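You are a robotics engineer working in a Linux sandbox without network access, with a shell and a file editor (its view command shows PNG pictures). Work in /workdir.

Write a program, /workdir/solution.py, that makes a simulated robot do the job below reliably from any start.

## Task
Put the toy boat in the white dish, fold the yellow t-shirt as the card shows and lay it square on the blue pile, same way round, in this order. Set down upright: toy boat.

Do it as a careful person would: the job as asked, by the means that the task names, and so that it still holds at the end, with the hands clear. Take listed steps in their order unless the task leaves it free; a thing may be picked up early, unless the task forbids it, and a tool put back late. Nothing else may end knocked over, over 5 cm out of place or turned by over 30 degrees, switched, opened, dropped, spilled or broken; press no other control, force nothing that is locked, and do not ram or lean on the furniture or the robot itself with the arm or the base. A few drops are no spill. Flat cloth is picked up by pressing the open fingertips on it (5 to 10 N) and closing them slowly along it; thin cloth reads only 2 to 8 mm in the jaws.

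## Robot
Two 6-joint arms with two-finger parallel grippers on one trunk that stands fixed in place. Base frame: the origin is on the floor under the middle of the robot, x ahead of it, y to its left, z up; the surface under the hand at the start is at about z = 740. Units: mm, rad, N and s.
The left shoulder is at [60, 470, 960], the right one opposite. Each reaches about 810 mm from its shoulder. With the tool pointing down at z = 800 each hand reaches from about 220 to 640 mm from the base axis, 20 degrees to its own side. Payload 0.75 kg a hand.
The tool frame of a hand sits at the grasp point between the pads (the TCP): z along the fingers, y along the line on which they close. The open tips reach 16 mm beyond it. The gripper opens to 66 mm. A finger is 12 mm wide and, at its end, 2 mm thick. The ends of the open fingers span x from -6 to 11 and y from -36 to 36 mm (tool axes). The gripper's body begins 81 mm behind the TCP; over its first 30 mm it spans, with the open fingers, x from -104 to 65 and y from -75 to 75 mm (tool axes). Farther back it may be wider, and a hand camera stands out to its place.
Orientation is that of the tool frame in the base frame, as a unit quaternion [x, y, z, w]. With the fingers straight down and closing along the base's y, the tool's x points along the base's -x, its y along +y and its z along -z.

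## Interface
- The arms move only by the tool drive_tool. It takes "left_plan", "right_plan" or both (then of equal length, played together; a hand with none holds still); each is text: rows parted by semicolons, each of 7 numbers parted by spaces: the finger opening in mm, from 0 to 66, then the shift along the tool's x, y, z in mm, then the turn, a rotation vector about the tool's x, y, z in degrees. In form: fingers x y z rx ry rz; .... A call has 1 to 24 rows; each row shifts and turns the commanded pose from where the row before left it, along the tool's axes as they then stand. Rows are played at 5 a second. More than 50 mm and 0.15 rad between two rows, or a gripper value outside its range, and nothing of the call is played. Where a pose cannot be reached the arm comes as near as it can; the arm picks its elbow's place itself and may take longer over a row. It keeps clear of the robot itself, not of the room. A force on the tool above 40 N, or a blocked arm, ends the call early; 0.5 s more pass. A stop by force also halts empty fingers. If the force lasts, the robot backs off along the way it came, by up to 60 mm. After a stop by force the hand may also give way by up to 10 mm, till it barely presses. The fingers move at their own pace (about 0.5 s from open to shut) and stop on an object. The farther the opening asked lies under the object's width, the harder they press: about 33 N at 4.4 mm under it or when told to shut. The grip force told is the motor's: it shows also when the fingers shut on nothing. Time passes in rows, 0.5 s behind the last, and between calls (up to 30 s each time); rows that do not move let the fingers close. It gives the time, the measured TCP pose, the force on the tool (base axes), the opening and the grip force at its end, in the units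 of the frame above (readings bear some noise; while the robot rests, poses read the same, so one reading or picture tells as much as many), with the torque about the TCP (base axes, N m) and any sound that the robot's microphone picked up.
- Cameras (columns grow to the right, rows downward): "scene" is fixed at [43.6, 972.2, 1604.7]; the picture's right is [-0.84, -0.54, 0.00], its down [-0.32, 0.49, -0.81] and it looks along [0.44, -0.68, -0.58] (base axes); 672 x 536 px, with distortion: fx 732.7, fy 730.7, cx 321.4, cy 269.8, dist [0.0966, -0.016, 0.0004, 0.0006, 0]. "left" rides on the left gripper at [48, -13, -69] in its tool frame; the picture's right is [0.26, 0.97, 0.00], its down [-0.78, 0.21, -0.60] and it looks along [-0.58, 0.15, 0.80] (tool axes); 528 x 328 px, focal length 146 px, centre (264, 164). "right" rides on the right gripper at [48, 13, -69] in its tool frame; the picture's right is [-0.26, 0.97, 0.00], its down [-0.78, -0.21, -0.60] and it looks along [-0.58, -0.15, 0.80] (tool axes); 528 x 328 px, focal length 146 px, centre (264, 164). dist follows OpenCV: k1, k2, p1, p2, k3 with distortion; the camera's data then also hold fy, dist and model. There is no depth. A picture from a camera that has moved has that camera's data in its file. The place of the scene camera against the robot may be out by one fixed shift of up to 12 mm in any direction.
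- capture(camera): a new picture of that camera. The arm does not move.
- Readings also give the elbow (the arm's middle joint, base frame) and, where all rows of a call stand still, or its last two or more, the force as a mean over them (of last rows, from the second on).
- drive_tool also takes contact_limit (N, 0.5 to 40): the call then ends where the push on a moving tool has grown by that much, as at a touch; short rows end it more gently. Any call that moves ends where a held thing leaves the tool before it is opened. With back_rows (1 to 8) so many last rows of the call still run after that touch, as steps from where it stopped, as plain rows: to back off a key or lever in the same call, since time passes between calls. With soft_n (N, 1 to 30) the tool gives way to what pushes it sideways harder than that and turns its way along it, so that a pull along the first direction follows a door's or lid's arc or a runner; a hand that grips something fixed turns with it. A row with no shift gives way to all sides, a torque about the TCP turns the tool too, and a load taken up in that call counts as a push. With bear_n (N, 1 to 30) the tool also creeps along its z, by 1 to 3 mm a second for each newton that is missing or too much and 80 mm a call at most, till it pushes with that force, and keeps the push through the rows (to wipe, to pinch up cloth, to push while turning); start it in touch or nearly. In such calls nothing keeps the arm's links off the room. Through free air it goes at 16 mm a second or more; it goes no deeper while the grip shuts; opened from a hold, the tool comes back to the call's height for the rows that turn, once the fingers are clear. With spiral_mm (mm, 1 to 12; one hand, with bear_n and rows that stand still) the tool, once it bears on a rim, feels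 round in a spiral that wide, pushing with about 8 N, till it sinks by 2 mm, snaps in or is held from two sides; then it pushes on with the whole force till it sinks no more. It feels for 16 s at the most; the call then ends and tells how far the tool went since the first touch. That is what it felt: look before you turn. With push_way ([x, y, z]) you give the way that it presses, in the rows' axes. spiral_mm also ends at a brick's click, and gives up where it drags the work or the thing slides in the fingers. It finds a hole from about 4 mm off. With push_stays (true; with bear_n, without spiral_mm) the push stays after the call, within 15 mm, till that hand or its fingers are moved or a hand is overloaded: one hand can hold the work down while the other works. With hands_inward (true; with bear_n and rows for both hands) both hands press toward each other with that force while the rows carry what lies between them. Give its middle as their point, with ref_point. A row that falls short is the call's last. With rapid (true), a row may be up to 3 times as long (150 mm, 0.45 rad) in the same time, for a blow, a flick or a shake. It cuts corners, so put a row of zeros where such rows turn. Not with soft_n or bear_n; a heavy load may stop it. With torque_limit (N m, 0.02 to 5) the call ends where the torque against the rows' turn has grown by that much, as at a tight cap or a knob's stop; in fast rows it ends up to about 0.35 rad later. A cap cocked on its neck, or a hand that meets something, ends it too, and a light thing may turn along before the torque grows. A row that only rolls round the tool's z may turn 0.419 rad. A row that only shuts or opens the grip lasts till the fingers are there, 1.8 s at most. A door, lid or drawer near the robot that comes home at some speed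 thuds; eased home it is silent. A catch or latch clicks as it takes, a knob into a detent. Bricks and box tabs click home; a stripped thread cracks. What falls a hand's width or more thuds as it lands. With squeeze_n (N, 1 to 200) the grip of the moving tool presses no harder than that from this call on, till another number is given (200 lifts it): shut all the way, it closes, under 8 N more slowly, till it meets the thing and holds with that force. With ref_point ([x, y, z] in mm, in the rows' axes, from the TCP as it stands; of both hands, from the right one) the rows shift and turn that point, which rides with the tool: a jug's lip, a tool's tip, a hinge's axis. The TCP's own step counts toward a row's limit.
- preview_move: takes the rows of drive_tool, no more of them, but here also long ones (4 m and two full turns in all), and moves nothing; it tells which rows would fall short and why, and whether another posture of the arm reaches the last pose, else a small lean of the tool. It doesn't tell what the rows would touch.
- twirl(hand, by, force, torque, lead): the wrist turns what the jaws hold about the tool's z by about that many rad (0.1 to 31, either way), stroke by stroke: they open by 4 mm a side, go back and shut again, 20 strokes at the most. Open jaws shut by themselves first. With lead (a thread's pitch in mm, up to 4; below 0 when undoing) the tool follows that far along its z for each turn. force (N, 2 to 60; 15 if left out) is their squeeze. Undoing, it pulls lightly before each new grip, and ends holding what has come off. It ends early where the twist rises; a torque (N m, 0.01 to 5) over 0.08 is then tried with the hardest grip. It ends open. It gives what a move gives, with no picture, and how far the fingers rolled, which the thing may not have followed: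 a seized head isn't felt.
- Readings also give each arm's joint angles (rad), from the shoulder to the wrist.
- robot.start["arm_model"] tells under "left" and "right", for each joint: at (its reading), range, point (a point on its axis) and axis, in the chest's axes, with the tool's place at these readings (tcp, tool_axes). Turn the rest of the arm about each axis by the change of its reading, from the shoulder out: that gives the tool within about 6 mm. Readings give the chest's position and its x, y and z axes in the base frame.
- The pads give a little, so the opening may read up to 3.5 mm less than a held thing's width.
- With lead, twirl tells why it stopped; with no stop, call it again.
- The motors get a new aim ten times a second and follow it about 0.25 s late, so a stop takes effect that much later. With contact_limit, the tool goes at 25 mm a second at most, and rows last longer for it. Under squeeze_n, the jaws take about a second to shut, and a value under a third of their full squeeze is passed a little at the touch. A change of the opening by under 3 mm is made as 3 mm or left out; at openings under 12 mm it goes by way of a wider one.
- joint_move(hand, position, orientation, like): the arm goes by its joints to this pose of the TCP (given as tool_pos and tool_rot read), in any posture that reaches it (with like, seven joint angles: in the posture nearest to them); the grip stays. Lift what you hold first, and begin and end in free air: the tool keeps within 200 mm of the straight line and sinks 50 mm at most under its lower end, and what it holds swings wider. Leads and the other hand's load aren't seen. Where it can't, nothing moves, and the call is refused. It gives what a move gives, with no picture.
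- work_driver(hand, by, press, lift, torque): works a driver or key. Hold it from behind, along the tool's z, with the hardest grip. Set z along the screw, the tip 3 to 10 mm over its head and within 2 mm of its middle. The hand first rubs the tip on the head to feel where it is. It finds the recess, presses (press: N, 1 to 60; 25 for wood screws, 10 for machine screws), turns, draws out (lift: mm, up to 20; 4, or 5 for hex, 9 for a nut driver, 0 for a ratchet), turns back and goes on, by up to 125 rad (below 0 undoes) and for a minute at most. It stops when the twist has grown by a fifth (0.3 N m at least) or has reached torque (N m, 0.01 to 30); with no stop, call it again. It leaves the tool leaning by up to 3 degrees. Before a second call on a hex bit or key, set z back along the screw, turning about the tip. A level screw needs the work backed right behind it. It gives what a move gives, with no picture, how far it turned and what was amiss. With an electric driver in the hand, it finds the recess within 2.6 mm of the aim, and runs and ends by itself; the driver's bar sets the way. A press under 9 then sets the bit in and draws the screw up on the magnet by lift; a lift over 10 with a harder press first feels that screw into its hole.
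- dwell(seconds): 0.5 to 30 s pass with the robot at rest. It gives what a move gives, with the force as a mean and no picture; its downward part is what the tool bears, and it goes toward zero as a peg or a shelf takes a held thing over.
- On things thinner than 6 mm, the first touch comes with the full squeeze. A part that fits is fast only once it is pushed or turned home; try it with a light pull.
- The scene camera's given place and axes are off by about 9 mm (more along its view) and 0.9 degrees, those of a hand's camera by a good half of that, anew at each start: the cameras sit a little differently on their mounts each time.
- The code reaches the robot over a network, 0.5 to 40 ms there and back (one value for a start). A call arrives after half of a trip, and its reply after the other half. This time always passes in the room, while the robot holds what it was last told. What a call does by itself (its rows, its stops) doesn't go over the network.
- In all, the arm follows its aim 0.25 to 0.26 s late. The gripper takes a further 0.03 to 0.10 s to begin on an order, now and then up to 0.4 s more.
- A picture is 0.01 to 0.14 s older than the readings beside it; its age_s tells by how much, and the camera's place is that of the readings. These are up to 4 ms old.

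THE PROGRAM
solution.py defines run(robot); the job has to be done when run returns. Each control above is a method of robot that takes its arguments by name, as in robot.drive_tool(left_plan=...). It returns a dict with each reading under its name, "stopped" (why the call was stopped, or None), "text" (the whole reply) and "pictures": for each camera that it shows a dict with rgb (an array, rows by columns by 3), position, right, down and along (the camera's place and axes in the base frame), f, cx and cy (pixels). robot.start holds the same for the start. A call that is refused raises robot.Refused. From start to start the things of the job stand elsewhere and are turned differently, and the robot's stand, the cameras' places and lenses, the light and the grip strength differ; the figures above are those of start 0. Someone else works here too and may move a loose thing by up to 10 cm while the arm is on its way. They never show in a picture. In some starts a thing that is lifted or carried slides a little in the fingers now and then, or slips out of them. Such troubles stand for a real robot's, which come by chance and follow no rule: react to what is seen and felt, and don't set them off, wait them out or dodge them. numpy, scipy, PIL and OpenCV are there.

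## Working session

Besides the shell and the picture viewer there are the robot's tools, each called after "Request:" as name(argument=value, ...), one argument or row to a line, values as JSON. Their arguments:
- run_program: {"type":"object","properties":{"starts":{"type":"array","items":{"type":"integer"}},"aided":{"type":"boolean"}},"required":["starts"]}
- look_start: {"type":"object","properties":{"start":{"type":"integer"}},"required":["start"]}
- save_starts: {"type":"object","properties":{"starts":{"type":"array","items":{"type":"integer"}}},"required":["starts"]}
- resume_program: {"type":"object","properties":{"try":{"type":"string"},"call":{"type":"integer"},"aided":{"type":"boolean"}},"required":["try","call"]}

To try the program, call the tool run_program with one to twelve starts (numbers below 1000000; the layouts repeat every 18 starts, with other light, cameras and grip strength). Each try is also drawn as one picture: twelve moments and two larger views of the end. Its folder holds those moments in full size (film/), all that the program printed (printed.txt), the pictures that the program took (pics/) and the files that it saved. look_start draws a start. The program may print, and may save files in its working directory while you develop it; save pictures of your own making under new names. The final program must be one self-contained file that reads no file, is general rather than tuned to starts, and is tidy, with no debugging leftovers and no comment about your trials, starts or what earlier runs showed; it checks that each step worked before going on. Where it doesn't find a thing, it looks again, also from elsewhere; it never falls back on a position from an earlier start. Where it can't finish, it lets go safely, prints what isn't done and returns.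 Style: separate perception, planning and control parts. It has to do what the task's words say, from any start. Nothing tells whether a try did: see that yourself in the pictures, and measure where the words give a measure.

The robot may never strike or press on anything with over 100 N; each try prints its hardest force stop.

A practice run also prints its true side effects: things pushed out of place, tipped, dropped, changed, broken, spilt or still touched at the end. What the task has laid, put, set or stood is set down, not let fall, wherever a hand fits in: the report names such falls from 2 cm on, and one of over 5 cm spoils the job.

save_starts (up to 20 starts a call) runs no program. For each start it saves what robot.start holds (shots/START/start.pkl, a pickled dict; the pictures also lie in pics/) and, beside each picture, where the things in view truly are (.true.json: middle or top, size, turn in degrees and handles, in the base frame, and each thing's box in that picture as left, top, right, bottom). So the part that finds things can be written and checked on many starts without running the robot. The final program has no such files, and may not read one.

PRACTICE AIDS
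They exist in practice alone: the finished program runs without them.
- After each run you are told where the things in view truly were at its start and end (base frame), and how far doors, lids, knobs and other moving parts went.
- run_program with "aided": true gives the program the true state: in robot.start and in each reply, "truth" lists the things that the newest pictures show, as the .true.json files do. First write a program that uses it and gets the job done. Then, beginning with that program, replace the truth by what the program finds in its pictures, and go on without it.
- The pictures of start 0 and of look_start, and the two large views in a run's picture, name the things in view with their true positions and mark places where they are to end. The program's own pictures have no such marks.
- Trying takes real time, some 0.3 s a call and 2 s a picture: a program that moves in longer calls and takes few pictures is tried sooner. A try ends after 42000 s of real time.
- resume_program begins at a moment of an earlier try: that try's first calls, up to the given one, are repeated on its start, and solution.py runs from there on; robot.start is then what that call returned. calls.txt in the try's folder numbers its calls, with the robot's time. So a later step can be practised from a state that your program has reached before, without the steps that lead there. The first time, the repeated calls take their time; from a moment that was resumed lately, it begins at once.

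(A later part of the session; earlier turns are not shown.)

```bash
cd /workdir/dev && cat src/p60_job.py src/p80_fold.py
```

```text
# ======================================================================================
# The job: looking round
# ======================================================================================

# x, distance to the hand's own side, z, then yaw, lean and its azimuth in degrees inward
SURVEY_VIEWS = [(330, 170, 1090, 0, 8, 0), (400, 170, 1090, 10, 35, 10), (340, 160, 960, -30, 35, -5),
                (460, 190, 970, 45, 25, 50), (400, 320, 1100, 55, 35, 60), (310, 290, 990, 85, 25, 40),
                (400, 350, 950, 15, 35, 45), (340, 410, 1110, 0, 15, 0), (450, 250, 1060, -25, 25, 10),
                (250, 170, 1070, 10, 0, 0)]
SURVEY_SHIFTS = [(0, 0, 0), (35, 50, 30), (20, -50, 60)]
TRAVEL_STEP = 75.0


def survey_pose(hand, view):
    x, side, z, *angles = view
    yaw, lean, toward = np.radians(angles)
    return Pose(np.array([x, -MIRROR[hand] * side, z], float),
                tool_axes(MIRROR[hand] * yaw, lean, MIRROR[hand] * toward))


def parked(hand):
    return survey_pose(hand, (330, 370, 1000, 15, 0, 0))


class Bench:
    """The robot at its table: arms, cameras and what stands where."""

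    def __init__(self, robot):
        self.arms = Arms(robot)
        self.eyes = self.room = None
        self.busy = set()

    def survey(self):
        """Calibrates arms and cameras on a round of pictures, and finds the things in them."""
        arms = self.arms
        for hand in HANDS:
            arms.anchor(hand, survey_pose(hand, SURVEY_VIEWS[0]))
        for shift in SURVEY_SHIFTS:
            shots = []
            for view in SURVEY_VIEWS:
                arms.go({hand: moved(survey_pose(hand, view), np.array(shift)) for hand in HANDS})
                shots += [arms.capture(hand) for hand in HANDS]
            matches = Matches(shots)
            errors, agreeing = calibrate(matches)
            if agreeing >= 200:
                arms.set_offsets({hand: errors[hand][:6] for hand in HANDS})
                self.eyes = Eyes(arms, shots, errors)
                self.dump = (shots, errors, matches.points())  #DBG
                self.room = find_room(shots, matches.points())
                if self.room is not None:
                    return shots
        raise Trouble("the table, the card, the pile or the dish can't be made out")

    def travel(self, poses, grips={}):
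        """Takes empty hands to new poses, high enough over the things; the other hand makes room."""
        arms, poses = self.arms, dict(poses)
        for hand in list(poses):
            if other(hand) not in set(poses) | self.busy and norm(arms.goal[other(hand)].p - poses[hand].p) < 420:
                poses[other(hand)] = parked(other(hand))
        for hand in arms.adrift & set(poses):
            arms.move(Leg({hand: moved(arms.goal[hand], UP * max(TABLE_Z + 150 - arms.goal[hand].p[2], 0))}))
            arms.anchor(hand, arms.goal[hand])
        try:
            self._hop(poses, grips)
        except OutOfReach:
            self._hop({hand: parked(hand) for hand in poses}, {})
            self._hop(poses, grips)

    def _hop(self, poses, grips):
        arms, legs = self.arms, []
        for share in (0.15, 0.85):
            via = {}
            for hand, pose in poses.items():
                between = blend(arms.goal[hand], pose, share)
                floor = TABLE_Z + min(125, 30 + 0.6 * norm((pose.p - arms.goal[hand].p)[:2]))
                via[hand] = moved(between, UP * max(floor - between.p[2], 0))
            legs.append(Leg(via, grips if share > 0.5 else {}, TRAVEL_STEP))
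        arms.move(*legs, Leg(poses, step=40), Leg())

    def look(self, targets, distance, yaw=None):
        """One picture for each hand and its target."""
        self.travel({hand: view_pose(hand, target, distance, yaw) for hand, target in targets.items()},
                    dict.fromkeys(targets, OPEN))
        return [self.eyes.shoot(hand) for hand in targets]

    def withdraw(self):
        self.travel({hand: parked(hand) for hand in HANDS}, dict.fromkeys(HANDS, OPEN))


# ======================================================================================
# The job: the boat
# ======================================================================================

SEARCH_SPOTS = [(450, -250), (450, 0), (450, 250), (560, -350), (600, -100), (600, 200), (300, -150), (400, -500)]


class BoatJob:
    """Stands the boat in the dish; where one hand can't reach both, the other takes over on the way."""

    def __init__(self, bench, shots):
        self.bench, self.arms = bench, bench.arms
        self.shirt = find_yellow(shots, bench.room, TABLE_Z + 25)
        boat = find_boat(shots, BENCH)
        self.near = boat.centre if boat else np.array(SEARCH_SPOTS[0])
        self.nudged = self.stood = False

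    def locate(self, name, find, near, distance):
        """Measures a thing from close above; if it isn't near, looks all over the table for it."""
        spots, target, close = iter([near, *np.array(SEARCH_SPOTS)]), near, True
        for _ in range(14):
            shots = self.bench.look({nearest_hand(target): at_height(target, DECK_Z)}, distance if close else 380)
            thing = find(shots, Grid.around(target, 150, 1.25) if close else BENCH)
            if thing and close and norm(thing.centre - target) < 40:
                return thing
            target, close = thing.centre if thing else next(spots, None), thing is not None
            if target is None:
                break
        raise Trouble(f"the {name} can't be found")

    def locate_dish(self):
        room = self.bench.room
        dish = self.locate("dish", lambda shots, grid: find_dish(shots, grid, [room.card, room.pile]), room.dish.centre, 290)
        print('dish', dish, DBG.R.truth.get('white dish', {}).get('centre'))  #DBG
        self.bench.room = room._replace(dish=dish)

    def locate_boat(self):
        boat = self.locate("boat", find_boat, self.near, 220)
        print('boat', boat, DBG.R.truth.get('toy boat', {}).get('centre'))  #DBG
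        self.near = boat.centre
        return boat

    def nudge_dish(self, hand, first, last):
        arms = self.arms
        self.bench.travel({hand: moved(first, UP * 45)}, {hand: 30.0})
        if rim_shows(self.bench.eyes.shoot(hand), self.bench.room.dish):
            arms.move(Leg({hand: moved(first, UP * 8)}, {hand: SHUT}, step=12))
            arms.settle([hand])
            arms.move(Leg({hand: first}), Leg({hand: last}, step=7))
            print('nudged', tip_of(first), tip_of(last), arms.tip(hand) - tip_of(last), arms.force[hand])  #DBG
            arms.move(Leg({hand: moved(blend(last, first, 0.4), UP * 50)}, step=15))
            self.nudged = True

    def take(self, hand, pose, opening):
        arms = self.arms
        self.bench.travel({hand: moved(pose, UP * 40)}, {hand: opening})
        if not arms.move(Leg({hand: moved(pose, UP * 6)}, step=12)):
            raise Mishap("something is in the fingers' way")
        arms.settle([hand])
        arms.move(Leg({hand: pose}), Leg(grips={hand: SHUT}), squeeze_n=20)
        print('grip', arms.opening[hand], arms.tip(hand) - tip_of(pose))  #DBG
        if not 12 < arms.opening[hand] < 38:
            raise Mishap("the fingers missed the boat")

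    def bring(self, hand, start, end):
        """Carries the boat low over the table, to just above where it is to stand."""
        route = low_route(tip_of(start)[:2], tip_of(end)[:2], obstacle_heights(self.bench.room, self.shirt))
        joints = np.linspace(inverse(hand, start), inverse(hand, end), len(route))
        ground = min(tip_of(start)[2], tip_of(end)[2]) + 2
        held = self.arms.move(*(Leg({hand: tip_pose([x, y, ground + lift], forward(hand, q).R)}, step=35)
                                for q, (x, y, lift) in zip(joints, route)), Leg())
        self.near = self.arms.tip(hand)[:2]
        if not held or self.arms.opening[hand] < 12:
            raise Mishap("the boat slipped or the move was cut short")

    def set_down(self, hand, pose):
        arms = self.arms
        arms.move(Leg({hand: moved(pose, UP * 12)}, step=20))
        arms.settle([hand])
        arms.move(Leg({hand: moved(pose, -UP * 2)}, step=7), Leg())
        print('down', arms.opening[hand], arms.tip(hand) - tip_of(pose), arms.force[hand])  #DBG

    def let_go(self, hand):
        """Opens the fingers, once whatever they still hold is down."""
        arms = self.arms
        if 12 < arms.opening[hand] < 45 and arms.tip(hand)[2] > TABLE_Z + 30:
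            arms.move(Leg({hand: moved(arms.goal[hand], UP * (TABLE_Z + 10 - arms.tip(hand)[2]))}, step=8), contact_limit=6)
        arms.move(Leg(grips={hand: 46.0}), Leg(), Leg({hand: moved(arms.goal[hand], UP * 70)}, step=25), squeeze_n=200)

    def carry(self, hand, take, stand, opening):
        dish = self.bench.room.dish
        self.stood = False
        self.take(hand, take, opening)
        self.bring(hand, take, stand)
        if dish.distance(tip_of(stand)) < 0 and not rim_shows(self.bench.eyes.shoot(hand), dish):
            print("The dish has been moved.")
            self.bring(hand, stand, take)
            stand = take
        self.set_down(hand, stand)
        self.stood = True

    def check(self):
        self.locate_dish()
        boat = self.locate_boat()
        if self.bench.room.dish.distance(boat.centre) > 0:
            raise Trouble("it is seen beside it")
        if not isinstance(boat, UprightBoat):
            raise Trouble("it looks tipped over")

    def run(self):
        """Goes on until the boat is seen in the dish; one that has slipped into it is stood there afresh."""
        for _ in range(10):
            self.locate_dish()
            boat, room = self.locate_boat(), self.bench.room
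            in_dish = room.dish.distance(boat.world(HULL_PLAN)).max() < 6
            if in_dish and (self.stood or plan_boat(room, self.shirt, boat) is None):
                return
            nudge = None if self.nudged or in_dish else plan_dish_nudge(room, self.shirt, boat)
            if nudge:
                self.nudge_dish(*nudge)
                continue
            plan = plan_boat(room, self.shirt, boat)
            if plan is None:
                raise Trouble("the boat or the dish is out of reach")
            try:
                self.carry(*plan)
            except Mishap as mishap:
                print("Trying again:", mishap)
            self.let_go(plan.hand)
        raise Trouble("the boat is not in the dish")


# ======================================================================================
# The job: folding the shirt
# ======================================================================================

HANDS_APART = 126.0
STRIP_SIDE = np.array([(u, fold_line(u)) for u in range(60, 401, 20)])
STRIP_ENDS = np.vstack([COLLAR, HEM[np.abs(HEM[:, 1]) < 60]])
RIGHT_OUTLINE = np.vstack([STRIP_ENDS, mirrored(SHOULDER_SEAM), mirrored(SIDE_SEAM)])
LEFT_OUTLINE = np.vstack([STRIP_ENDS, STRIP_SIDE])
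STRIP_OUTLINE = np.vstack([LEFT_OUTLINE, mirrored(STRIP_SIDE)])


class Folder:
    """Folds the face-down shirt: both sides in, then the hem to the collar. Side 1 is left, -1 right."""

    def __init__(self, bench, hands, frame):
        self.bench, self.hands, self.frame = bench, hands, frame
        self.cloth = None

    def view(self, u):
        return self.bench.look({"right": at_height(self.frame.world((u, 0)), TABLE_Z)}, 400, self.frame.yaw)

    def look(self, outline):
        """Sees the cloth afresh, and finds the shirt's frame by the part of its outline that should show."""
        self.cloth = Cloth(self.view(90) + self.view(340), self.bench.room, TABLE_Z + 10)
        self.frame = self.cloth.fit(outline, self.frame)
        print('frame', self.frame.centre, round(np.degrees(self.frame.yaw), 1), round(self.cloth.agreement(outline, self.frame), 2), ' '.join('%d:%d/%d' % (u, self.cloth.edge(self.frame, u, 1), self.cloth.edge(self.frame, u, -1)) for u in range(40, 440, 40)))  #DBG
        DBG.show('fold', self.cloth, [], [self.frame.world(outline), self.frame.world(STRIP_OUTLINE)])  #DBG
        if self.cloth.agreement(outline, self.frame, 18.0) < 0.6:
            raise Mishap("the shirt has lost its shape")

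    def corner(self, side):
        return self.frame.local(self.cloth.farthest(turned((1, side), self.frame.yaw), band=26))

    def sleeve(self, side, u, onto=None):
        """The outermost place on a sleeve, about at u, that the fingers can get at, and draw `onto` a new frame."""
        rim = self.cloth.points[np.abs(self.cloth.depth(self.cloth.points) - EDGE_INSET) < 2]
        local = self.frame.local(rim[(rim[:, 0] > 215) & (self.bench.room.pile.distance(rim) > 36)])
        local = local[(onto or self.frame).world(local)[:, 0] > 210]
        return local[np.argmax(side * local[:, 1] - 0.012 * (local[:, 0] - u) ** 2)]

    def bulge(self, side, first, last):
        """How far the cloth sticks out most over a fold line between two u, and where to take it there."""
        over, u = max((self.cloth.edge(self.frame, u, side) - fold_line(u), u) for u in range(first, last + 1, 15))
        return over, np.array([u, side * (fold_line(u) + over - EDGE_INSET)])

    def seam(self, side, u):
        return np.array([u, side * (self.cloth.edge(self.frame, u, side) - EDGE_INSET)])

    def turn_in(self, points, onto=None, slack=(0, 0)):
        """Folds one side over, holding it at {hand: point}.

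        The shirt is first drawn `onto` a new frame. `slack` leads from the points to where they would lie in flat cloth.
        """
        hands, frame, room = self.hands, self.frame, self.bench.room
        side = np.sign(next(iter(points.values()))[1])
        hands.pinch({hand: Grasp(frame.world(point), frame.yaw - side * np.pi / 2) for hand, point in points.items()})
        hands.straighten()
        if onto is not None:
            self.frame = frame = onto
            ends = {hand: frame.world(point - (0, 6)) for hand, point in points.items()}
            high = min(thing.distance(end) for thing in (room.pile, room.dish) for end in ends.values()) < 26
            hands.carry(hands.shift(UP * (55 if high else 15), 20),
                        hands.leg({hand: at_height(end, TABLE_Z + (62 if high else 25)) for hand, end in ends.items()}, 16))
        flat = {hand: point + slack for hand, point in points.items()}
        ends = shift_into_reach({hand: at_height(frame.world(folded_in(point)), TABLE_Z + 13) for hand, point in flat.items()})
        print('turn in', points, {hand: (folded_in(point), frame.local(ends[hand]) - folded_in(point)) for hand, point in flat.items()})  #DBG
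        hands.carry(hands.arc(ends, {hand: max(0.72 * (abs(v) - fold_line(u)), 45) for hand, (u, v) in flat.items()}))
        hands.release(opening=24, away=dict.fromkeys(points, turned((0, -10 * side), frame.yaw)))

    def sides(self):
        """The left side with both hands; the right, which only the right hand reaches, in two goes."""
        self.look(FLAT_OUTLINE)
        strip = plan_strip(self.bench.room, self.frame, self.sleeve(1, 130))
        self.turn_in({"right": self.sleeve(1, 130, strip), "left": self.corner(1)}, strip, slack=(0, -12))
        self.look(RIGHT_OUTLINE)
        self.turn_in({"right": self.seam(-1, 385)}, slack=(0, 6))
        self.look(LEFT_OUTLINE)
        self.turn_in({"right": self.sleeve(-1, 165)}, slack=(-20, -33))

    def trim(self):
        """Rolls in what still sticks out over a fold line."""
        self.look(STRIP_OUTLINE)
        for _ in range(3):
            over, point = max((self.bulge(side, 70, 415) for side in (1, -1)), key=lambda bulge: bulge[0])
            if over < 20:
                return
            print('trim', over, point)  #DBG
            self.turn_in({nearest_hand(self.frame.world(folded_in(point))): point})
            self.look(STRIP_OUTLINE)

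    def hem(self):
        """Rolls the hem's half over the collar's, low and taut so that it lies down smooth."""
        hands, frame = self.hands, self.frame
        left, right = self.corner(1) - (2, 6), self.corner(-1)
        right[1] -= np.clip(HANDS_APART - (left - right)[1], 0, 12)
        print('hem', left, right)  #DBG
        grasps = {hand: Grasp(frame.world(corner), frame.yaw + np.pi - MIRROR[hand] * 0.6, frame.yaw + MIRROR[hand] * 1.2)
                  for hand, corner in zip(HANDS, (left, right))}
        hands.pinch(eased(self.bench.room, grasps, frame.yaw + np.pi), 44, spared=-direction(frame.yaw))
        paths = {hand: hem_path(frame, hands.tips[hand], yaw_of(hands.axes[hand])) for hand in HANDS}
        hands.carry(*(hands.leg(shift_into_reach({hand: paths[hand][k] for hand in HANDS}), step)
                      for k, step in enumerate((15, 25, 25, 25, 20, 12))))
        DBG.scene('hemdown')  #DBG
        hands.release(opening=24, away=dict.fromkeys(HANDS, turned((-8, 0), frame.yaw)))

    def package(self):
        """The shirt's frame, its folded box, which points from the collar to the fold, and the grasps to lift it by."""
        cloth = Cloth(self.view(50) + self.view(150), self.bench.room, TABLE_Z + 16)
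        box = folded_box(cloth.mask, self.frame.yaw)
        grasps = plan_fold_grasps(cloth, box)
        print('package', box, round(np.degrees(box.yaw - self.frame.yaw), 1), [self.frame.local(g.point) for g in grasps.values()])  #DBG
        DBG.show('package', cloth, [g.point for g in grasps.values()], [traced(np.vstack([box.corners(), box.corners()[:1]]))])  #DBG
        if np.abs(box.size - self.bench.room.pile.size - (-15, 10)).max() > 45:
            raise Mishap("the shirt has not folded to the right size")
        return self.frame, box, grasps

    def run(self):
        self.sides()
        self.trim()
        self.hem()
        return self.package()
```

```bash
cd /workdir/dev && cat src/p75_spread.py; cat exp.py; cat fin.py; cat fm.py; cat t83.py; cat ../solution.py
```

```text
# ======================================================================================
# The job: spreading the shirt out
# ======================================================================================

HEM_SPAN = 2 * HALF_WIDTH - 24
FREE_SPAN = 220.0
GIVE_UP_S = 2200.0


class Spreader:
    """Turns a heap into a shirt that lies flat and face down.

    Stretched between two of its tips and laid down, the shirt soon shows its hem.
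    Held by the hem's corners, it hangs open.
    """

    def __init__(self, bench, hands):
        self.bench, self.hands, self.arms = bench, hands, bench.arms
        self.flat, self.open = plan_flat_lay(bench.room), plan_open_lay(bench.room)
        self.last_lay, self.chance = self.open, np.random.default_rng(int(self.arms.time))

    def overview(self):
        shots = []
        for x in (275, 505):
            shots += self.bench.look({"left": (x, 40, TABLE_Z), "right": (x, -280, TABLE_Z)}, 400, 0.0)
        cloth = Cloth(shots, self.bench.room, TABLE_Z + 5)
        left_end = cloth.farthest((0, 1))
        if left_end[1] < 140:
            return cloth
        return Cloth(shots + self.bench.look({"left": at_height(left_end + (0, 30), TABLE_Z)}, 400, 0.0), self.bench.room, TABLE_Z + 5)

    def hang(self, frame, u, span, height, step):
        return self.hands.pair(frame, u, span, TABLE_Z + height, step, upright=True)

    def hang_up(self, span):
        self.hands.carry(self.hands.lift_apart(100, span), self.hang(self.open, -150, span, 460, 44))

    def lay_open(self, span):
        """Lays the hanging shirt down toward the robot."""
        DBG.scene('stretch')  #DBG
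        slack = span - 0.1 * max(span - 200, 0)
        self.hands.carry(*(self.hang(self.open, *stage) for stage
                           in ((-10, span, 440, 30), (0, span, 405, 12), (-200, span, 160, 42), (-320, slack, 40, 36))))
        self.hands.release()
        self.last_lay = self.open

    def stretch(self):
        """Draws the hands apart until the cloth between them holds them back; gives that distance."""
        hands, arms = self.hands, self.arms
        self.hang_up(max(hands.span(), FREE_SPAN))
        free_lag = 14.0
        for span in np.arange(hands.span() + 20, 600, 20):
            hands.carry(self.hang(self.open, -150, span, 460, 30))
            apart = norm(arms.tip("left") - arms.tip("right"))
            print('   stretch %.0f %.0f' % (span, apart))  #DBG
            free_lag = min(free_lag, span - apart)
            if span - apart > free_lag + 15:
                return apart + 12
        raise Mishap("there is no cloth between the hands")

    def open_up(self, cloth, count):
        """Stretches the shirt between its likely sleeves and lays it down; each further time it guesses more freely."""
        grasps = plan_sleeve_grasps(cloth, self.bench.room, direction(self.last_lay.yaw), count <= 2,
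                                    lambda: self.chance.normal(0, 50.0 * (count > 3)))
        if grasps is None:
            return self.gather(cloth)
        DBG.show('tips', cloth, [g.point for g in grasps.values()], [cloth.stitched_edge()])  #DBG
        self.hands.pinch(grasps)
        self.lay_open(self.stretch())

    def gather(self, cloth):
        """Takes a shirt that offers no two tips with one hand, and puts it down in the middle of the table."""
        inner = cloth.points[cloth.depth(cloth.points) > 15]
        point = inner[np.argmin(norm(inner - MIDDLE) - 3 * np.minimum(self.bench.room.pile.distance(inner), 50))]
        self.hands.pinch({nearest_hand(point): Grasp(point, 0.0)}, 44)
        self.hands.carry(self.hands.shift(UP * 300))
        self.hands.put_down()

    def lay_flat(self, grasps):
        """Lets the shirt hang from its hem and lays it on the table, collar first."""
        hands, frame = self.hands, self.flat
        hands.pinch(grasps)
        apart = norm(grasps["left"].point - grasps["right"].point)
        span = np.clip(HEM_SPAN - 10, apart, 1.25 * apart) + 4
        hands.carry(hands.shift(UP * 70), self.hang(frame, 170, span, 380, 40),
                    self.hang(frame, 10, span, 465, 36), self.hang(frame, -10, span, 450, 12))
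        DBG.scene('hem')  #DBG
        hands.carry(*(self.hang(frame, u, span, height, step)
                      for u, height, step in ((-5, 430, 20), (365, 40, 36), (390, 25, 25), (415, 7, 20))))
        hands.release(opening=24, away={hand: turned((8, -8 * MIRROR[hand]), frame.yaw) for hand in HANDS})
        self.last_lay = frame

    def swap_hem(self, grasps):
        """Turns the hem to where each hand reaches the other's corner; gives those grasps."""
        hands, frame = self.hands, plan_hem_swap(self.bench.room)
        hands.pinch(grasps)
        hands.carry(hands.shift(UP * 70), *(self.hang(frame, u, HEM_SPAN, height, step) for u, height, step
                                            in ((-180, 400, 40), (-180, 220, 40), (-25, 35, 36), (0, 10, 20))))
        hands.release(opening=24)
        grasps = plan_hem_grasps(self.overview(), self.bench.room, Frame(frame.world((14 - LENGTH, 0)), frame.yaw), True)
        if grasps is None:
            raise Mishap("the hem has not come to lie open")
        return grasps

    def hang_by_hem(self, cloth, frame, face_up):
        """Lays the shirt flat if the hands can take its hem; tells whether they could."""
        room = self.bench.room
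        grasps = plan_hem_grasps(cloth, room, frame, face_up)
        if grasps is None:
            return False
        DBG.show('hem', cloth, [g.point for g in grasps.values()], [frame.world(HEM_END)])  #DBG
        if not takeable(room, grasps):
            crossed = {other(hand): grasp for hand, grasp in grasps.items()}
            if not takeable(room, crossed):
                return False
            grasps = self.swap_hem(crossed)
        self.lay_flat(grasps)
        return True

    def run(self):
        """Gives the frame of the shirt once it lies ready for folding."""
        hangs = stretches = 0
        while self.arms.time < GIVE_UP_S:
            DBG.round(self)  #DBG
            cloth = self.overview()
            face_up, whole = cloth.printed > 1200, cloth.fit(FLAT_OUTLINE, self.flat)
            print('whole', whole, round(cloth.agreement(FLAT_OUTLINE, whole), 2), near_frame(whole, self.flat))  #DBG
            if not face_up and cloth.agreement(FLAT_OUTLINE, whole) > 0.8 and near_frame(whole, self.flat):
                DBG.show('flat', cloth, [], [whole.world(FLAT_OUTLINE)])  #DBG
                return whole
            frame = cloth.fitted_hem() or cloth.stitched_hem() or (self.flat if hangs and self.last_lay is self.flat else None)
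            print('hem fit', 'F' if cloth.fitted_hem() else 'S' if frame else '-', frame, 'print', cloth.printed)  #DBG
            hangs += 1
            try:
                if not (frame and hangs <= 2 and self.hang_by_hem(cloth, frame, face_up)):
                    hangs, stretches = 0, stretches + 1
                    self.open_up(cloth, stretches)
            except Mishap as mishap:
                print("Looking at the shirt again:", mishap)
                self.hands.put_down()
        raise Trouble("the shirt would not lie flat")


def near_frame(frame, wanted):
    ends = [(0, 0), (LENGTH, 0)]
    return norm(frame.world(ends) - wanted.world(ends)).max() < 55


import sys; sys.path.insert(0,'/workdir/dev')
from harness import *
from core import *
from viz import *
import traceback,core
class _Room:
    def __new__(c,*a): return Room(*(a[:3]+a[-1:]))
class _U(pickle.Unpickler):
    def find_class(s,m,n): return _Room if n=='Room' else super().find_class(m,n)
def unp(f): return _U(open(f,'rb')).load()
WORK=Grid((120,-460),(720,480),1.25)
def overview(B,R,tag,c=-140,z=745):
    S=[]
    for x in (250,490):
        S+=B.look({'left':np.array([x,c+150,z]),'right':np.array([x,c-150,z])},400,0.0)
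    save(B,R,tag,S,z); return S
def save(B,R,tag,S,z=745):
    m,q=mosaic(S,WORK,z); im=top(m,scale=170); axes(im,WORK); t=R.truth.get('yellow t-shirt')
    if t:
        for i,p in enumerate(t['own_corners']): dot(im,WORK,p,t=str(i))
        dot(im,WORK,t['neck'],t='n')
    cv2.imwrite(f'm_{tag}.png',im)
    slim=[]
    for s in S:
        import copy; s=copy.copy(s); s.colour=s.colour.astype(np.float16); s.free=s.free.astype(np.float16); slim.append(s)
    pickle.dump((slim,t,B.room),open(f's_{tag}.pkl','wb'))
    R.say(tag,{k:v for k,v in (t or {}).items() if k not in('box','name','corners')})
def scene(R,tag):
    p=R.capture(camera='scene')['pictures']['scene']; cv2.imwrite(f'v_{tag}.png',np.asarray(p['rgb'])[...,::-1])
def prefix(robot,boat=True):
    R=Spy(robot); B=Bench(R); S=B.survey(); pickle.dump(B.dump+(R.truth,),open('survey.pkl','wb')); R.say('surveyed')
    pickle.dump((B.eyes.errors,B.eyes.free,B.eyes.tint,B.room),open('bench.pkl','wb'))
    if boat:
        try: BoatJob(B,S).run()
        except Exception: traceback.print_exc(file=sys.stdout)
        R.say('boat done',R.truth.get('toy boat'))
    return R,B,S
def keys(R):
    t=R.truth['yellow t-shirt']; return np.array(t['own_corners']),np.array(t['neck']),np.array(t['centre'])

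def resumed(robot,src):
    R=Spy(robot); R.start=R.dwell(seconds=0.5); B=Bench(R)
    E,free,tint,B.room=unp(f'/workdir/runs/{src}/bench.pkl'); pickle.dump((E,free,tint,B.room),open('bench.pkl','wb'))
    B.arms.set_offsets({h:E[h][:6] for h in HANDS}); ey=Eyes.__new__(Eyes); ey.arms,ey.errors,ey.free,ey.tint=B.arms,E,free,tint; B.eyes=ey
    R.capture(camera='left'); R.capture(camera='right')
    return R,B,ClothHands(B)
def two(x,y,s,z): return {'left':np.array([x,y+s/2,z],float),'right':np.array([x,y-s/2,z],float)}
def arc(C,ends,height,step=22,n=6,zend=752):
    t=C.tips(); L=[]
    for a in np.linspace(0,np.pi,n+1)[1:]:
        L.append(C.leg({h:at_height(t[h][:2]+(ends[h][:2]-t[h][:2])*(1-np.cos(a))/2,745+(zend-745)*min(1,2*a/np.pi)+(height[h] if isinstance(height,dict) else height)*np.sin(a)) for h in ends},step))
    return L
def near(B,R,tag,p=(400,-150),hand='right'):
    S=B.look({hand:np.array([p[0]-110,p[1],745.])},400,0.0)+B.look({hand:np.array([p[0]+110,p[1],745.])},400,0.0); save(B,R,tag,S); return S
def ymask(S,grid=WORK,z=748):
    m,q=mosaic(S,grid,z); return ndimage.binary_fill_holes(largest(grid.closed(grid.opened(is_yellow(m)&(q>0),3),4)))
def one(B,R,tag,p,d=330,hand='right',z=748):
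    S=B.look({hand:at_height(p,745.)},d,0.0); save(B,R,tag,S,z); return S
V=lambda *a: np.array(a,float)
RUN=int(os.getcwd().split('/')[-1].split('_')[0]) if '_start' in os.getcwd() else 0
def show(R,tag,cl,S,B,marks=(),lines=()):
    G=Grid((120,-520),(720,420),1.5) if 'pile' not in tag and len(tag)!=2 else Grid(B.room.pile.centre-(160,250),B.room.pile.centre+(160,250),0.8); m,q=mosaic(S,G,cl.z if hasattr(cl,'z') else 750); im=top(m,scale=170); axes(im,G); t=R.truth.get('yellow t-shirt')
    if t:
        for i,p in enumerate(t['own_corners']): dot(im,G,p,t=str(i))
        dot(im,G,t['neck'],t='n')
    for p in marks: dot(im,G,p,(255,0,0),3)
    for L in lines:
        for p in L: dot(im,G,p,(0,150,0),1)
    cv2.imwrite(f'm_{tag}.png',im); import copy; slim=[]
    for s in S:
        s=copy.copy(s); s.colour=s.colour.astype(np.float16); s.free=s.free.astype(np.float16); slim.append(s)
    pickle.dump((slim,t,B.room),open(f's_{tag}.pkl','wb'))
    R.say(tag,*[(t or {}).get(k) for k in('own_corners','neck','top_z')])
def load(f):
    S,t,room=unp(f'/workdir/runs/{f}.pkl')
    for s in S: s.colour=s.colour.astype(np.float32); s.free=s.free.astype(np.float32)
    return S,t,room

def hook(R,B):
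    n=[0]
    def sh(tag,cl,marks=(),lines=()):
        n[0]+=1; show(R,f'{n[0]:02d}{tag}',cl,cl.shots,B,marks,lines)
    def sc(tag):
        n[0]+=1; scene(R,f'{n[0]:02d}{tag}'); t=R.truth.get('yellow t-shirt') or {}
        R.say(tag,t.get('own_corners'),t.get('neck'),*[B.arms.tip(h) for h in HANDS],list(B.arms.opening.values()))
    def hs(tag):
        S=[B.eyes.shoot(h) for h in HANDS]; pickle.dump((S,R.truth.get('yellow t-shirt'),B.room),open(f'h_{tag}.pkl','wb'))
    DBG.show=sh; DBG.scene=sc; DBG.R=R; DBG.hands=hs
def stereo(R,B,tag='st'):
    p=B.room.pile; S=[]
    for u,v,dyaw in ((-70,60,0),(-70,-60,0),(0,0,0),(-110,0,0)):
        S+=B.look({'left':at_height(p.world((u,v)),800.)},290,p.yaw+dyaw)
    show(R,tag,None,S,B); R.say('pile',R.truth.get('folded blue t-shirt'))

def whole(robot,attempts=1,variant=None,stop=None,force=(),real=1e9):
    R=Spy(robot); R.limit=real; n=[0]
    def judge(share,flaw):
        n[0]+=1; R.say('JUDGE',n[0],round(share,2),flaw)
        if n[0]>=attempts: core.PATIENCE_S=1.
        return 9. if n[0]==1 and R.no in force else share
    DBG.judge=judge; DBG.R=R; DBG.variant=R.no%3 if variant is None else variant; DBG.lift_first=R.no%2
    def surveyed():
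        B=DBG.bench; hook(R,B); pickle.dump((B.eyes.errors,B.eyes.free,B.eyes.tint,B.room),open('bench.pkl','wb')); R.say('surveyed',B.room.pile,R.truth.get('folded blue t-shirt'))
    DBG.surveyed=surveyed; DBG.trace=lambda: traceback.print_exc(file=sys.stdout)
    if stop: core.fold_and_stack=stop
    try: core.run(R)
    except Exception: traceback.print_exc(file=sys.stdout)
    try:
        B=DBG.bench
        if not stop: stereo(R,B); B.withdraw()
    except Exception: traceback.print_exc(file=sys.stdout)
    R.say('end',R.truth.get('toy boat'))

def letgo(K,pile):
    hands,arms=K.hands,K.arms; g=dict(arms.goal)
    def at(u,z): return {h:moved(g[h],at_height(turned((u,0),pile.yaw),z)) for h in HANDS}
    room=min(tip_of(g[h])[0] for h in HANDS)-212
    if DBG.variant==1: arms.move(Leg(grips=dict.fromkeys(HANDS,24.)),Leg(),Leg(at(-14,6),step=15),Leg(at(-min(45,room),9),step=15))
    else: arms.move(Leg(grips=dict.fromkeys(HANDS,24.)),Leg(),Leg(at(-20,2),dict.fromkeys(HANDS,60.),step=10),Leg(at(-min(30,room),10),step=10))
    hands.release(opening=arms.grip['left'])
def after(K):
    B,arms,R=K.bench,K.arms,DBG.R; p=B.room.pile; ax=tool_axes(p.yaw)
    P=lambda u,v,z: {'left':tip_pose(at_height(p.world((u,v)),PILE_TOP+z),ax)}
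    stereo(R,B,'sa')
    B.travel(P(0,40,80),{'left':40.})
    for u in (10,-35,-80):
        for v in (40,-40):
            arms.move(Leg(P(u,v,60)),Leg(P(u,v,8),step=20),Leg()); print('pat',p.local(arms.tip('left'))-(u,v),arms.tip('left')[2]-PILE_TOP,arms.force['left'])
            arms.move(Leg(P(u,v,60),step=30))
    stereo(R,B,'sb')
    B.travel(P(-20,35,80),{'left':50.})
    for v in (38,-38):
        end=max(-122,214-p.centre[0]+10)
        arms.move(Leg(P(-45,v,60)),Leg(P(-45,v,25),step=20),Leg(P(end,v,25),step=12),Leg()); print('stroke',p.local(arms.tip('left')),arms.tip('left')[2]-PILE_TOP)
        arms.move(Leg(P(end,v,65),step=30))
    stereo(R,B,'sc')
DBG.letgo=letgo; DBG.after=after

def trial(K,c):
    DBG.ahead=(0,-0.4,0.3)[DBG.R.no%3]
    if getattr(K,'tried',0) or not DBG.trial or c is None: return
    K.tried=1; v=K.bench.room.pile.local(c)[1]; print('TRIAL',v,DBG.ahead); K.draw_collar(c,-np.copysign(21,v)); return True
def _round(S):
    S.n=getattr(S,'n',0)+1
    if S.n>DBG.rounds: raise Trouble('dev round limit')
DBG.neaten=trial; DBG.trial=False; DBG.round=_round; DBG.rounds=99
def states(pat=''):
    import glob,re
    for f in sorted(glob.glob('/workdir/dev/st/*.pkl')):
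        k=os.path.basename(f)[:-4].replace('+','/')
        if re.search(pat,k): yield k,unp(f)

def revive(robot,src):
    import fin
    R=Spy(robot); R.start=R.dwell(seconds=0.5); B=Bench(R)
    for h in HANDS:
        m=B.arms.capture(h).mount; fin.MOUNT[h]=(m.p,m.R.T)
    r=fin.Run(src,'true.pkl'); B.room=r.room; B.eyes=r.eyes; B.eyes.arms=B.arms; B.arms.set_offsets({h:B.eyes.errors[h][:6] for h in HANDS})
    hook(R,B); DBG.bench=B
    return R,B,ClothHands(B),r
def watch(R,B):
    """pictures from all cameras at each laying stage"""
    n=[0]
    def stage(tag):
        n[0]+=1
        for h in HANDS: cv2.imwrite(f'c_{n[0]:02d}{tag}_{h}.png',B.arms.capture(h).rgb[...,::-1])
        DBG.scene(tag); t=R.truth['yellow t-shirt']; p=B.room.pile
        P=np.array([*t['own_corners'],t['neck'],*[B.arms.tip(h) for h in HANDS]]); print('   loc',np.round(np.column_stack([p.local(P),P[:,2]-PILE_TOP])).astype(int).tolist(),[(round(np.degrees(yaw_of(B.arms.pose(h).R)-p.yaw)),np.round(turned(B.arms.pose(h).R[:2,2],-p.yaw),2).tolist()) for h in HANDS])
    DBG.stage=stage
DBG.stage=lambda tag: None
# offline views of final runs
import sys,glob,os,json,cv2,numpy as np,pickle,re
sys.path.insert(0,'/workdir/dev')
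from core import *
from viz import top,axes,dot
from mont import mont
MOUNT={'left':(np.array([48,-13,-69.]),[[0.26,0.97,0],[-0.78,0.21,-0.6],[-0.58,0.15,0.8]]),'right':(np.array([48,13,-69.]),[[-0.26,0.97,0],[-0.78,-0.21,-0.6],[-0.58,-0.15,0.8]])}
def files(d): return sorted(glob.glob('/workdir/runs/'+d+'/pics/*_[lr]*.json'),key=lambda f:int(os.path.basename(f).split('_')[0]))
def num(f): return int(os.path.basename(f).split('_')[0])
def shot(f):
    j=json.load(open(f)); h='left' if 'left' in f else 'right'; j={k:np.array(v) if isinstance(v,list) else v for k,v in j.items()}
    j['rgb']=cv2.imread(f[:-5]+'.png')[...,::-1].copy()
    A=Rotation.from_matrix(np.array([j[k] for k in('right','down','along')]).T).as_matrix(); M=Rotation.from_matrix(np.array(MOUNT[h][1]).T).as_matrix()
    R=A@M.T; s=Shot(h,j,Pose(j['position']-R@MOUNT[h][0],R),66); s.n=num(f); return s
class Run:
    def __init__(s,d,cache='off.pkl'):
        s.d=d; s.F=[f for f in files(d) if num(f)>0]; c=f'/workdir/runs/{d}/{cache}'
        if not os.path.exists(c):
            S=[shot(f) for f in s.F[:20]]; M=Matches(S); E,n=calibrate(M); ey=Eyes(None,S,E)
            pickle.dump((ey,find_room(S,M.points())),open(c,'wb'))
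        s.eyes,s.room=pickle.load(open(c,'rb'))
        s.groups=[]
        for f in s.F[20:]:
            if s.groups and num(f)-num(s.groups[-1][-1])<=2: s.groups[-1].append(f)
            else: s.groups.append([f])
    def shots(s,g): return [s.eyes.develop(shot(f)) for f in g]
    def pile_pairs(s):
        out=[]; F=s.F[20:]; k=0
        while k<len(F)-1:
            a,b=F[k:k+2]
            if 'left' in a and 'left' in b and num(b)-num(a)<=2:
                ja,jb=json.load(open(a)),json.load(open(b))
                if ja['position'][2]>1100 and jb['position'][2]>1060 and abs(norm(np.subtract(ja['position'],jb['position']))-95)<75: out.append([a,b]); k+=1
            k+=1
        return out
    def pile_view(s,g,cell=.8,z=PILE_TOP+16):
        S=s.shots(g); m=blue_mask(S,PILE_TOP-6)|yellow_mask(S,z)&(norm(CLOTH.xy-(S[0].position+S[1].position)[:2]/2-25*direction(s.room.pile.yaw))<130); c=CLOTH.xy[largest(m)].mean(0)
        G=Grid.around(c,165,cell); im=top(mosaic(S,G,z)[0],scale=170); return im
    def table_view(s,g):
        G=Grid((120,-520),(720,420),1.5); im=top(mosaic(s.shots(g),G,750)[0],scale=170); axes(im,G); return im
def runs(no): return [os.path.basename(d) for d in sorted(glob.glob('/workdir/runs/%s_start*'%no))]
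if __name__=='__main__':
    mode=sys.argv[1]; ims=[];L=[]
    if mode=='end':
        for d in runs(sys.argv[2]):
            r=Run(d); ims.append(r.pile_view(r.pile_pairs()[-1])); L.append(d)
        mont(ims,'/tmp/m.png',4,None,L)
    if mode=='pile':
        for d in sys.argv[2:]:
            r=Run(d)
            for g in r.pile_pairs():
                if CLOTH.area(yellow_mask(r.shots(g),798)&(norm(CLOTH.xy-r.shots(g)[0].position[:2]-70*direction(r.room.pile.yaw))<70))>8000: ims.append(r.pile_view(g)); L.append(d[-3:]+' %d'%num(g[0]))
        mont(ims,'/tmp/m.png',5,330,L)
    if mode=='table':
        r=Run(sys.argv[2]); a,b=int(sys.argv[3]),int(sys.argv[4])
        for g in r.groups:
            if a<=num(g[0])<=b and any('right' in f for f in g) and len(g)>1: ims.append(r.table_view(g)[:,90:]); L.append('%d'%num(g[0]))
        mont(ims,'/tmp/m.png',4,420,L)
from fin import *
np.set_printoptions(precision=0,suppress=True,linewidth=200)
import ast
TR=ast.literal_eval(open('truth_%s.txt'%sys.argv[1]).read())
for d in runs(sys.argv[1]):
    r=Run(d); S=r.shots(r.pile_pairs()[-1]); x,y,a,nx,ny=TR[int(d.split('start')[1])]
    pile=Box(np.array([x,y],float),np.radians(a+90),np.array([229.,189])-(7,9)); room=r.room._replace(pile=pile)
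    cl=Cloth(S,room,PILE_TOP+16); c=find_collar(S,pile,PILE_TOP+16); print(d,'true neck',pile.local((nx,ny)),'seen',c is not None and pile.local(c)); worst_flaw(cl,c,pile)
from exp import *
import fin,json
r=fin.Run('037_start148','true.pkl'); E=r.eyes.errors; pile=Frame(V(546.2,141.7),-0.783); print(E['left'][:6]*1000,E['left'][6:9])
for l in open('../runs/038_start148/calls.log'):
    c=json.loads(l)
    if c['n']>62 and c['name']=='drive_tool':
        R=c['r']; p=Pose(np.array(R['left_tool_pos']),Rotation.from_quat(R['left_tool_rot']).as_matrix()); t=tip_of(forward('left',inverse('left',p)+E['left'][:6]))
        print(c['n'],pile.local(t),round(t[2]-PILE_TOP),p.R[:,2],R['left_opening'],R['left_joint angles']); print('    ',c['kw'].get('left_plan'))
import sys; sys.path.insert(0,'/workdir/dev')
from exp import *
import fin
def run(robot):
    R,B,C,r=revive(robot,'037_start148'); watch(R,B)
    try:
        cl=Cloth(r.shots([f for f in r.F if fin.num(f) in (198,200)]),B.room,TABLE_Z+10); fr=cl.fit(STRIP_OUTLINE,Frame(V(225,-235),0.55)); print(fr,cl.agreement(STRIP_OUTLINE,fr))
        K=Stacker(B,C); K.turn_over(*Folder(B,C,fr).package()); DBG.stage('free'); K.inspect()
    except Exception: traceback.print_exc(file=sys.stdout)
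```

```bash
cd /workdir/dev && python3 t83.py 2>&1 | cut -c1-330 | head -50; cat harness.py | head -80; cat build.py; cat t14.py | head -80
```

```text
[-4.3  0.9 -2.5 17.3 -8.3 -6.5] [-2.4  4.9  9.5]
64 [50.6 38.7] 56 [ 0.2 -0.1 -1. ] 49.8 [0.553, 0.997, 0.0, 0.668, -0.016, 1.199, -0.23]
     66.0 -2.67 6.52 36.69 0.472 2.722 0.039;50.0 -5.60 10.29 56.75 -0.268 -0.242 0.167;50.0 -5.36 10.02 56.82 -0.259 -0.244 0.130;50.0 -5.13 9.79 56.89 -0.263 -0.245 0.092;50.0 -2.72 5.92 36.57 -0.684 -1.721 0.080;50.0 -0.00 0.00 0.00 0.000 0.000 0.000
65 [47.2 38.2] 28 [ 0.2 -0.1 -1. ] 49.8 [0.553, 1.03, 0.0, 0.695, -0.017, 1.164, -0.23]
     50.0 2.93 -0.90 9.52 0.011 -0.003 0.025;50.0 -0.00 -0.00 0.00 -0.000 0.000 0.000;50.0 4.78 -1.46 15.85 0.100 0.369 0.030;50.0 4.67 -1.43 15.88 0.101 0.368 0.027;50.0 4.57 -1.40 15.92 0.099 0.369 0.024;50.0 -0.00 -0.00 -0.00 -0.000 0.000 -0.000;50.0 -0.00 -0.00 -0.00 -0.000 0.000 -0.000;50.0 -6.70 2.06 -23.92 -0.149 -0.553 -
66 [ 48.4 -45.3] 32 [ 0.2 -0.1 -1. ] 49.8 [0.684, 1.007, 0.0, 0.716, -0.017, 1.215, -0.105]
     50.0 -1.05 -42.25 -3.74 1.304 1.457 -0.136;50.0 -0.88 -42.32 -2.78 1.303 1.454 -0.151;50.0 -0.00 -0.00 0.00 -0.000 -0.000 0.000;50.0 3.86 -0.69 16.12 0.084 0.759 0.023;50.0 3.65 -0.66 16.17 0.083 0.759 0.019;50.0 3.43 -0.63 16.21 0.082 0.759 0.016;50.0 -0.00 -0.00 0.00 0.000 0.000 -0.000;50.0 -0.00 -0.00 0.00 0.000 0.000 -0
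67 [  5.9 -47.8] 29 [ 0.  0. -1.] 49.8 [0.681, 1.026, 0.0, 0.674, -0.019, 1.45, -0.105]
     50.0 17.82 0.43 -4.94 0.554 5.706 -0.017;50.0 18.19 0.36 -3.16 0.556 5.706 -0.016;50.0 -0.00 -0.00 0.00 0.000 0.000 0.000;50.0 0.70 -0.38 16.63 0.045 0.379 0.035;50.0 0.59 -0.37 16.63 0.046 0.379 0.032;50.0 0.48 -0.35 16.63 0.046 0.379 0.028;50.0 -0.00 0.00 0.00 0.000 0.000 0.000;50.0 -0.00 0.00 0.00 0.000 0.000 0.000;50.0 
68 [ 5.3 41.7] 28 [ 0.1 -0.  -1. ] 49.8 [0.532, 1.016, 0.0, 0.695, -0.019, 1.36, -0.239]
     50.0 0.64 42.55 1.06 -0.746 -2.117 0.030;50.0 0.69 42.53 1.61 -0.743 -2.121 0.012;50.0 -0.00 -0.00 0.00 -0.000 0.000 0.000;50.0 1.92 -0.81 16.51 0.101 0.369 0.034;50.0 1.82 -0.77 16.52 0.101 0.368 0.030;50.0 1.71 -0.75 16.53 0.101 0.368 0.028;50.0 -0.00 0.00 -0.00 -0.000 -0.000 -0.000;50.0 -0.00 0.00 -0.00 -0.000 -0.000 -0.
69 [-29.9  37.3] 30 [-0.  0. -1.] 49.8 [0.524, 0.981, 0.0, 0.757, -0.017, 1.47, -0.257]
     50.0 17.32 0.42 -2.32 0.989 3.895 0.014;50.0 17.42 0.37 -1.15 0.989 3.895 0.014;50.0 0.00 -0.00 0.00 0.000 0.000 -0.000;50.0 -0.22 -0.26 16.66 0.005 -0.002 0.043;50.0 -0.23 -0.26 16.66 0.007 -0.002 0.039;50.0 -0.23 -0.25 16.66 0.007 -0.002 0.036;50.0 0.00 -0.00 -0.00 -0.000 -0.000 0.000;50.0 0.00 -0.00 -0.00 -0.000 -0.000 0
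70 [-31.6 -48.1] 32 [-0.   0.1 -1. ] 49.8 [0.674, 0.883, 0.0, 0.942, -0.017, 1.382, -0.117]
     50.0 0.02 -42.81 -0.60 -0.050 -0.063 0.050;50.0 -0.04 -42.82 -0.63 -0.049 -0.067 0.029;50.0 -0.00 0.00 -0.00 -0.000 0.000 0.000;50.0 -0.19 -0.29 16.66 0.008 -0.001 0.040;50.0 -0.19 -0.29 16.65 0.010 -0.002 0.038;50.0 -0.19 -0.30 16.66 0.010 -0.001 0.035;50.0 0.00 0.00 -0.00 -0.000 -0.000 -0.000;50.0 0.00 0.00 -0.00 -0.000 -
71 [-64.9 -47.5] 35 [-0.   0.1 -1. ] 49.8 [0.667, 0.742, 0.0, 1.201, -0.019, 1.264, -0.117]
     50.0 34.09 -0.03 0.41 0.035 0.002 0.118;50.0 0.00 0.00 -0.00 -0.000 0.000 0.000;50.0 -0.19 -0.29 16.65 0.013 -0.002 0.038;50.0 -0.19 -0.30 16.66 0.013 -0.002 0.036;50.0 -0.19 -0.30 16.65 0.015 -0.002 0.034;50.0 -0.00 0.00 -0.00 -0.000 0.000 0.000;50.0 -0.00 0.00 -0.00 -0.000 0.000 0.000;50.0 0.28 0.44 -24.98 -0.022 0.003 -0
72 [-65.7  41.8] 33 [-0.  0. -1.] 49.8 [0.499, 0.81, 0.0, 1.079, -0.021, 1.314, -0.272]
     50.0 0.17 42.80 0.65 0.051 0.069 -0.021;50.0 0.12 42.80 0.60 0.051 0.064 -0.034;50.0 -0.00 -0.00 0.00 0.000 -0.000 0.000;50.0 -0.24 -0.27 16.66 0.010 -0.003 0.039;50.0 -0.23 -0.26 16.65 0.012 -0.004 0.037;50.0 -0.24 -0.26 16.66 0.011 -0.004 0.034;50.0 -0.00 0.00 -0.00 0.000 0.000 -0.000;50.0 -0.00 0.00 -0.00 0.000 0.000 -0.
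73 [-96.4  37.6] 36 [-0.  0. -1.] 49.8 [0.489, 0.691, 0.0, 1.29, -0.021, 1.218, -0.29]
     50.0 32.08 -0.10 0.46 0.042 0.004 0.093;50.0 -0.00 -0.00 0.00 -0.000 0.000 0.000;50.0 -0.24 -0.26 16.66 0.014 -0.005 0.038;50.0 -0.24 -0.26 16.65 0.014 -0.004 0.036;50.0 -0.25 -0.26 16.65 0.016 -0.005 0.034;50.0 0.00 -0.00 -0.00 -0.000 -0.000 -0.000;50.0 0.00 -0.00 -0.00 -0.000 -0.000 -0.000;50.0 0.37 0.38 -24.98 -0.023 0.0
74 [-97.6 -45.8] 37 [-0.  0. -1.] 49.8 [0.653, 0.628, 0.0, 1.403, -0.017, 1.171, -0.133]
     50.0 -0.17 -42.78 -0.54 -0.054 -0.064 0.028;50.0 -0.22 -42.78 -0.57 -0.055 -0.070 0.018;50.0 -0.00 -0.00 -0.00 0.000 -0.000 -0.000;50.0 -0.20 -0.30 16.65 0.017 -0.003 0.037;50.0 -0.19 -0.30 16.65 0.018 -0.002 0.036;50.0 -0.20 -0.30 16.65 0.018 -0.003 0.033;50.0 0.00 0.00 -0.00 -0.000 0.000 0.000;50.0 0.00 0.00 -0.00 -0.000 
75 [-76.2 -13.9] 294 [ 0.1 -0.1 -1. ] 65.7 [0.599, 0.499, 0.0, 0.752, -0.021, 1.768, -0.182]
     50.0 -0.85 5.46 -36.50 -0.298 -1.335 -0.083;66.0 -2.66 8.77 -56.70 -0.455 -2.077 -0.145;66.0 -4.76 9.18 -56.50 -0.439 -2.078 -0.164;66.0 -6.85 9.54 -56.24 -0.416 -2.081 -0.190;66.0 -5.77 6.32 -35.93 -0.248 -1.342 -0.147;66.0 0.00 0.00 -0.00 0.000 -0.000 0.000
77 [-30.5 -15.5] 286 [ 0.2 -0.1 -1. ] 65.7 [0.616, 0.532, 0.0, 0.749, -0.021, 1.576, -0.164]
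     66.0 -6.49 -1.22 2.29 -0.194 -1.367 -0.002;66.0 -30.05 -5.76 11.39 -0.904 -6.378 -0.007;66.0 -6.13 -1.28 3.12 -0.193 -1.367 -0.001;66.0 0.00 -0.00 0.00 -0.000 -0.000 0.000
import re,os,sys,time,pickle,json
os.environ['OMP_NUM_THREADS']=os.environ['OPENBLAS_NUM_THREADS']='1'
import numpy as np, cv2
cv2.setNumThreads(1)
np.set_printoptions(precision=1,suppress=True,linewidth=220)
class Spy:
    def __init__(s,robot):
        s._r=robot; s.start=robot.start; s.Refused=robot.Refused; s.n=0; s.t0=time.time(); s.t=robot.start.get('time_s',0)
        s.truth={}; s._truth(robot.start); s.f=open('calls.log','w',buffering=1); s.limit=1e9; s.tx=open('texts.log','w',buffering=1)
        sys.stdout=open('out.txt','w',buffering=1)
        s.no=int(os.getcwd().split('start')[-1].split('_')[0])
    def _truth(s,r):
        seen=set()
        for t in r.get('truth',[]):
            k=t['name']+('_top' if 'top' in t else '')
            if k=='folded blue t-shirt' and t['centre'][2]<760: continue
            s.truth[k]=t
    def __getattr__(s,name):
        f=getattr(s._r,name)
        def g(**kw):
            if time.time()-s.t0>s.limit: raise SystemExit
            r=f(**kw); s.n+=1; s._truth(r); s.t=r.get('time_s',s.t); s.last=r
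            s.f.write(json.dumps(dict(n=s.n,name=name,real=round(time.time()-s.t0,1),kw=kw,r={k:v for k,v in r.items() if k not in('pictures','text','truth')},shirt=s.truth.get('yellow t-shirt') if name=='capture' else None))+'\n')
            if name!='capture': s.tx.write(f'{s.n} {name} '+' '.join(k for k in kw if 'plan' not in k)+' | '+' / '.join(l for l in r.get('text','').split('\n') if not re.match(r'(left|right|chest|time_s|truth)[_ :]',l))[:600]+'\n')
            if r.get('stopped'): s.say('STOPPED',r['stopped'])
            return r
        return g
    def say(s,*a): print(f'[{s.n} t={s.t} r={time.time()-s.t0:.0f}]',*a)
import glob,re,sys
src=''.join(open(f).read() for f in sorted(glob.glob('/workdir/dev/src/p*.py')))
open('/workdir/dev/core.py','w').write(src)
final=''.join(l for l in src.splitlines(True) if '#DBG' not in l).rstrip()+'\n'
open('/workdir/dev/final.py','w').write(final)
from mock import *
rng=np.random.default_rng(int(sys.argv[1]) if len(sys.argv)>1 else 0)
for s,room in {n%18:r for n,r in sorted(pickle.load(open('rooms2.pkl','rb')).items())}.items():
    R,B,C=bench(room); o=io.StringIO(); err=''; t0=time.time(); DBG.variant=s%3; DBG.lift_first=s%2; DBG.R=R; R.truth={}
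    with contextlib.redirect_stdout(o):
        try:
            S=Spreader(B,C); f=S.flat
            hf=Frame(np.array([720.,-150])+rng.normal(0,15,2),np.pi+rng.normal(0,0.2))
            S.lay_flat(plan_hem_grasps(fake(hf.world(SHIRT_FOOTPRINT)),room,hf,True)) if takeable(room,plan_hem_grasps(fake(hf.world(SHIRT_FOOTPRINT)),room,hf,True)) else print('nolay again')
            f=Frame(f.centre+rng.normal(0,8,2)+(14,-15),f.yaw+rng.normal(0.04,0.03))
            F=Folder(B,C,f)
            def look(outline):
                F.view(90); F.view(340)
                F.cloth=fake(F.frame.world(SHIRT_FOOTPRINT if outline is not STRIP_OUTLINE else [(0,93),(430,73),(430,-70),(0,-93),(100,-115),(150,-93)][:4]))
            F.look=look; F.sides(); F.trim(); F.hem(); f=F.frame
            box=Box(f.world((112,0)),f.yaw,V(222,182)); c=fake(box.corners()); c.shots=[]; C0=core.Cloth; core.Cloth=lambda *a: c
            pk=F.package(); core.Cloth=C0
            K=Stacker(B,C); K.find_pile=lambda covered=0: K.view(B.room.pile); K.turn_over(*pk); K.view(B.room.pile); R.no=s; DBG.close=(np.pi,np.pi/2)[s%2]; DBG.wide=26; DBG.neaten=lambda *a:0; DBG.ahead=0.3; it=iter([25,-25,0,0,0]); K.inspect=lambda: (K.view(B.room.pile),(fake(B.room.pile.world([(112,50),(85,93),(-110,93),(-110,-93),(85,-93),(112,-50)])),B.room.pile.world((95,next(it)))))[1]; core.worst_flaw=lambda *a:(1,''); K.neaten()
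            d=B.room.pile.local(K.home.centre)[1] if K.home else 0
            p=B.room.pile; core.yellow_mask=lambda *a,it=iter([CLOTH.fill(p.corners())]): next(it,np.zeros(CLOTH.shape,bool))
            pp=K.push_pile; ds=[]; K.push_pile=lambda pl:(pp(pl),ds.append(round(K.home.local(pl.centre)[1]))); K.clear(); K.return_pile(); B.withdraw()
            err=' off %.0f %s q5 %.2f'%(d,ds,max(abs(inverse(h,p[h])[5]) for p in R.trace for h in HANDS))+''.join(l for l in o.getvalue().splitlines() if 'again' in l)
        except Exception as e: err=' '.join(l.split(', in ')[-1] for l in traceback.format_exc().splitlines() if ', in ' in l)+repr(e)+o.getvalue()[-200:]
    print(s,f.centre,round(np.degrees(f.yaw)),'t %.0f held %.0f near %.0f'%(R.t,R.held,min([hand_gap(*p.values()) for p in R.trace]+[999])),round(time.time()-t0,1),err)
```

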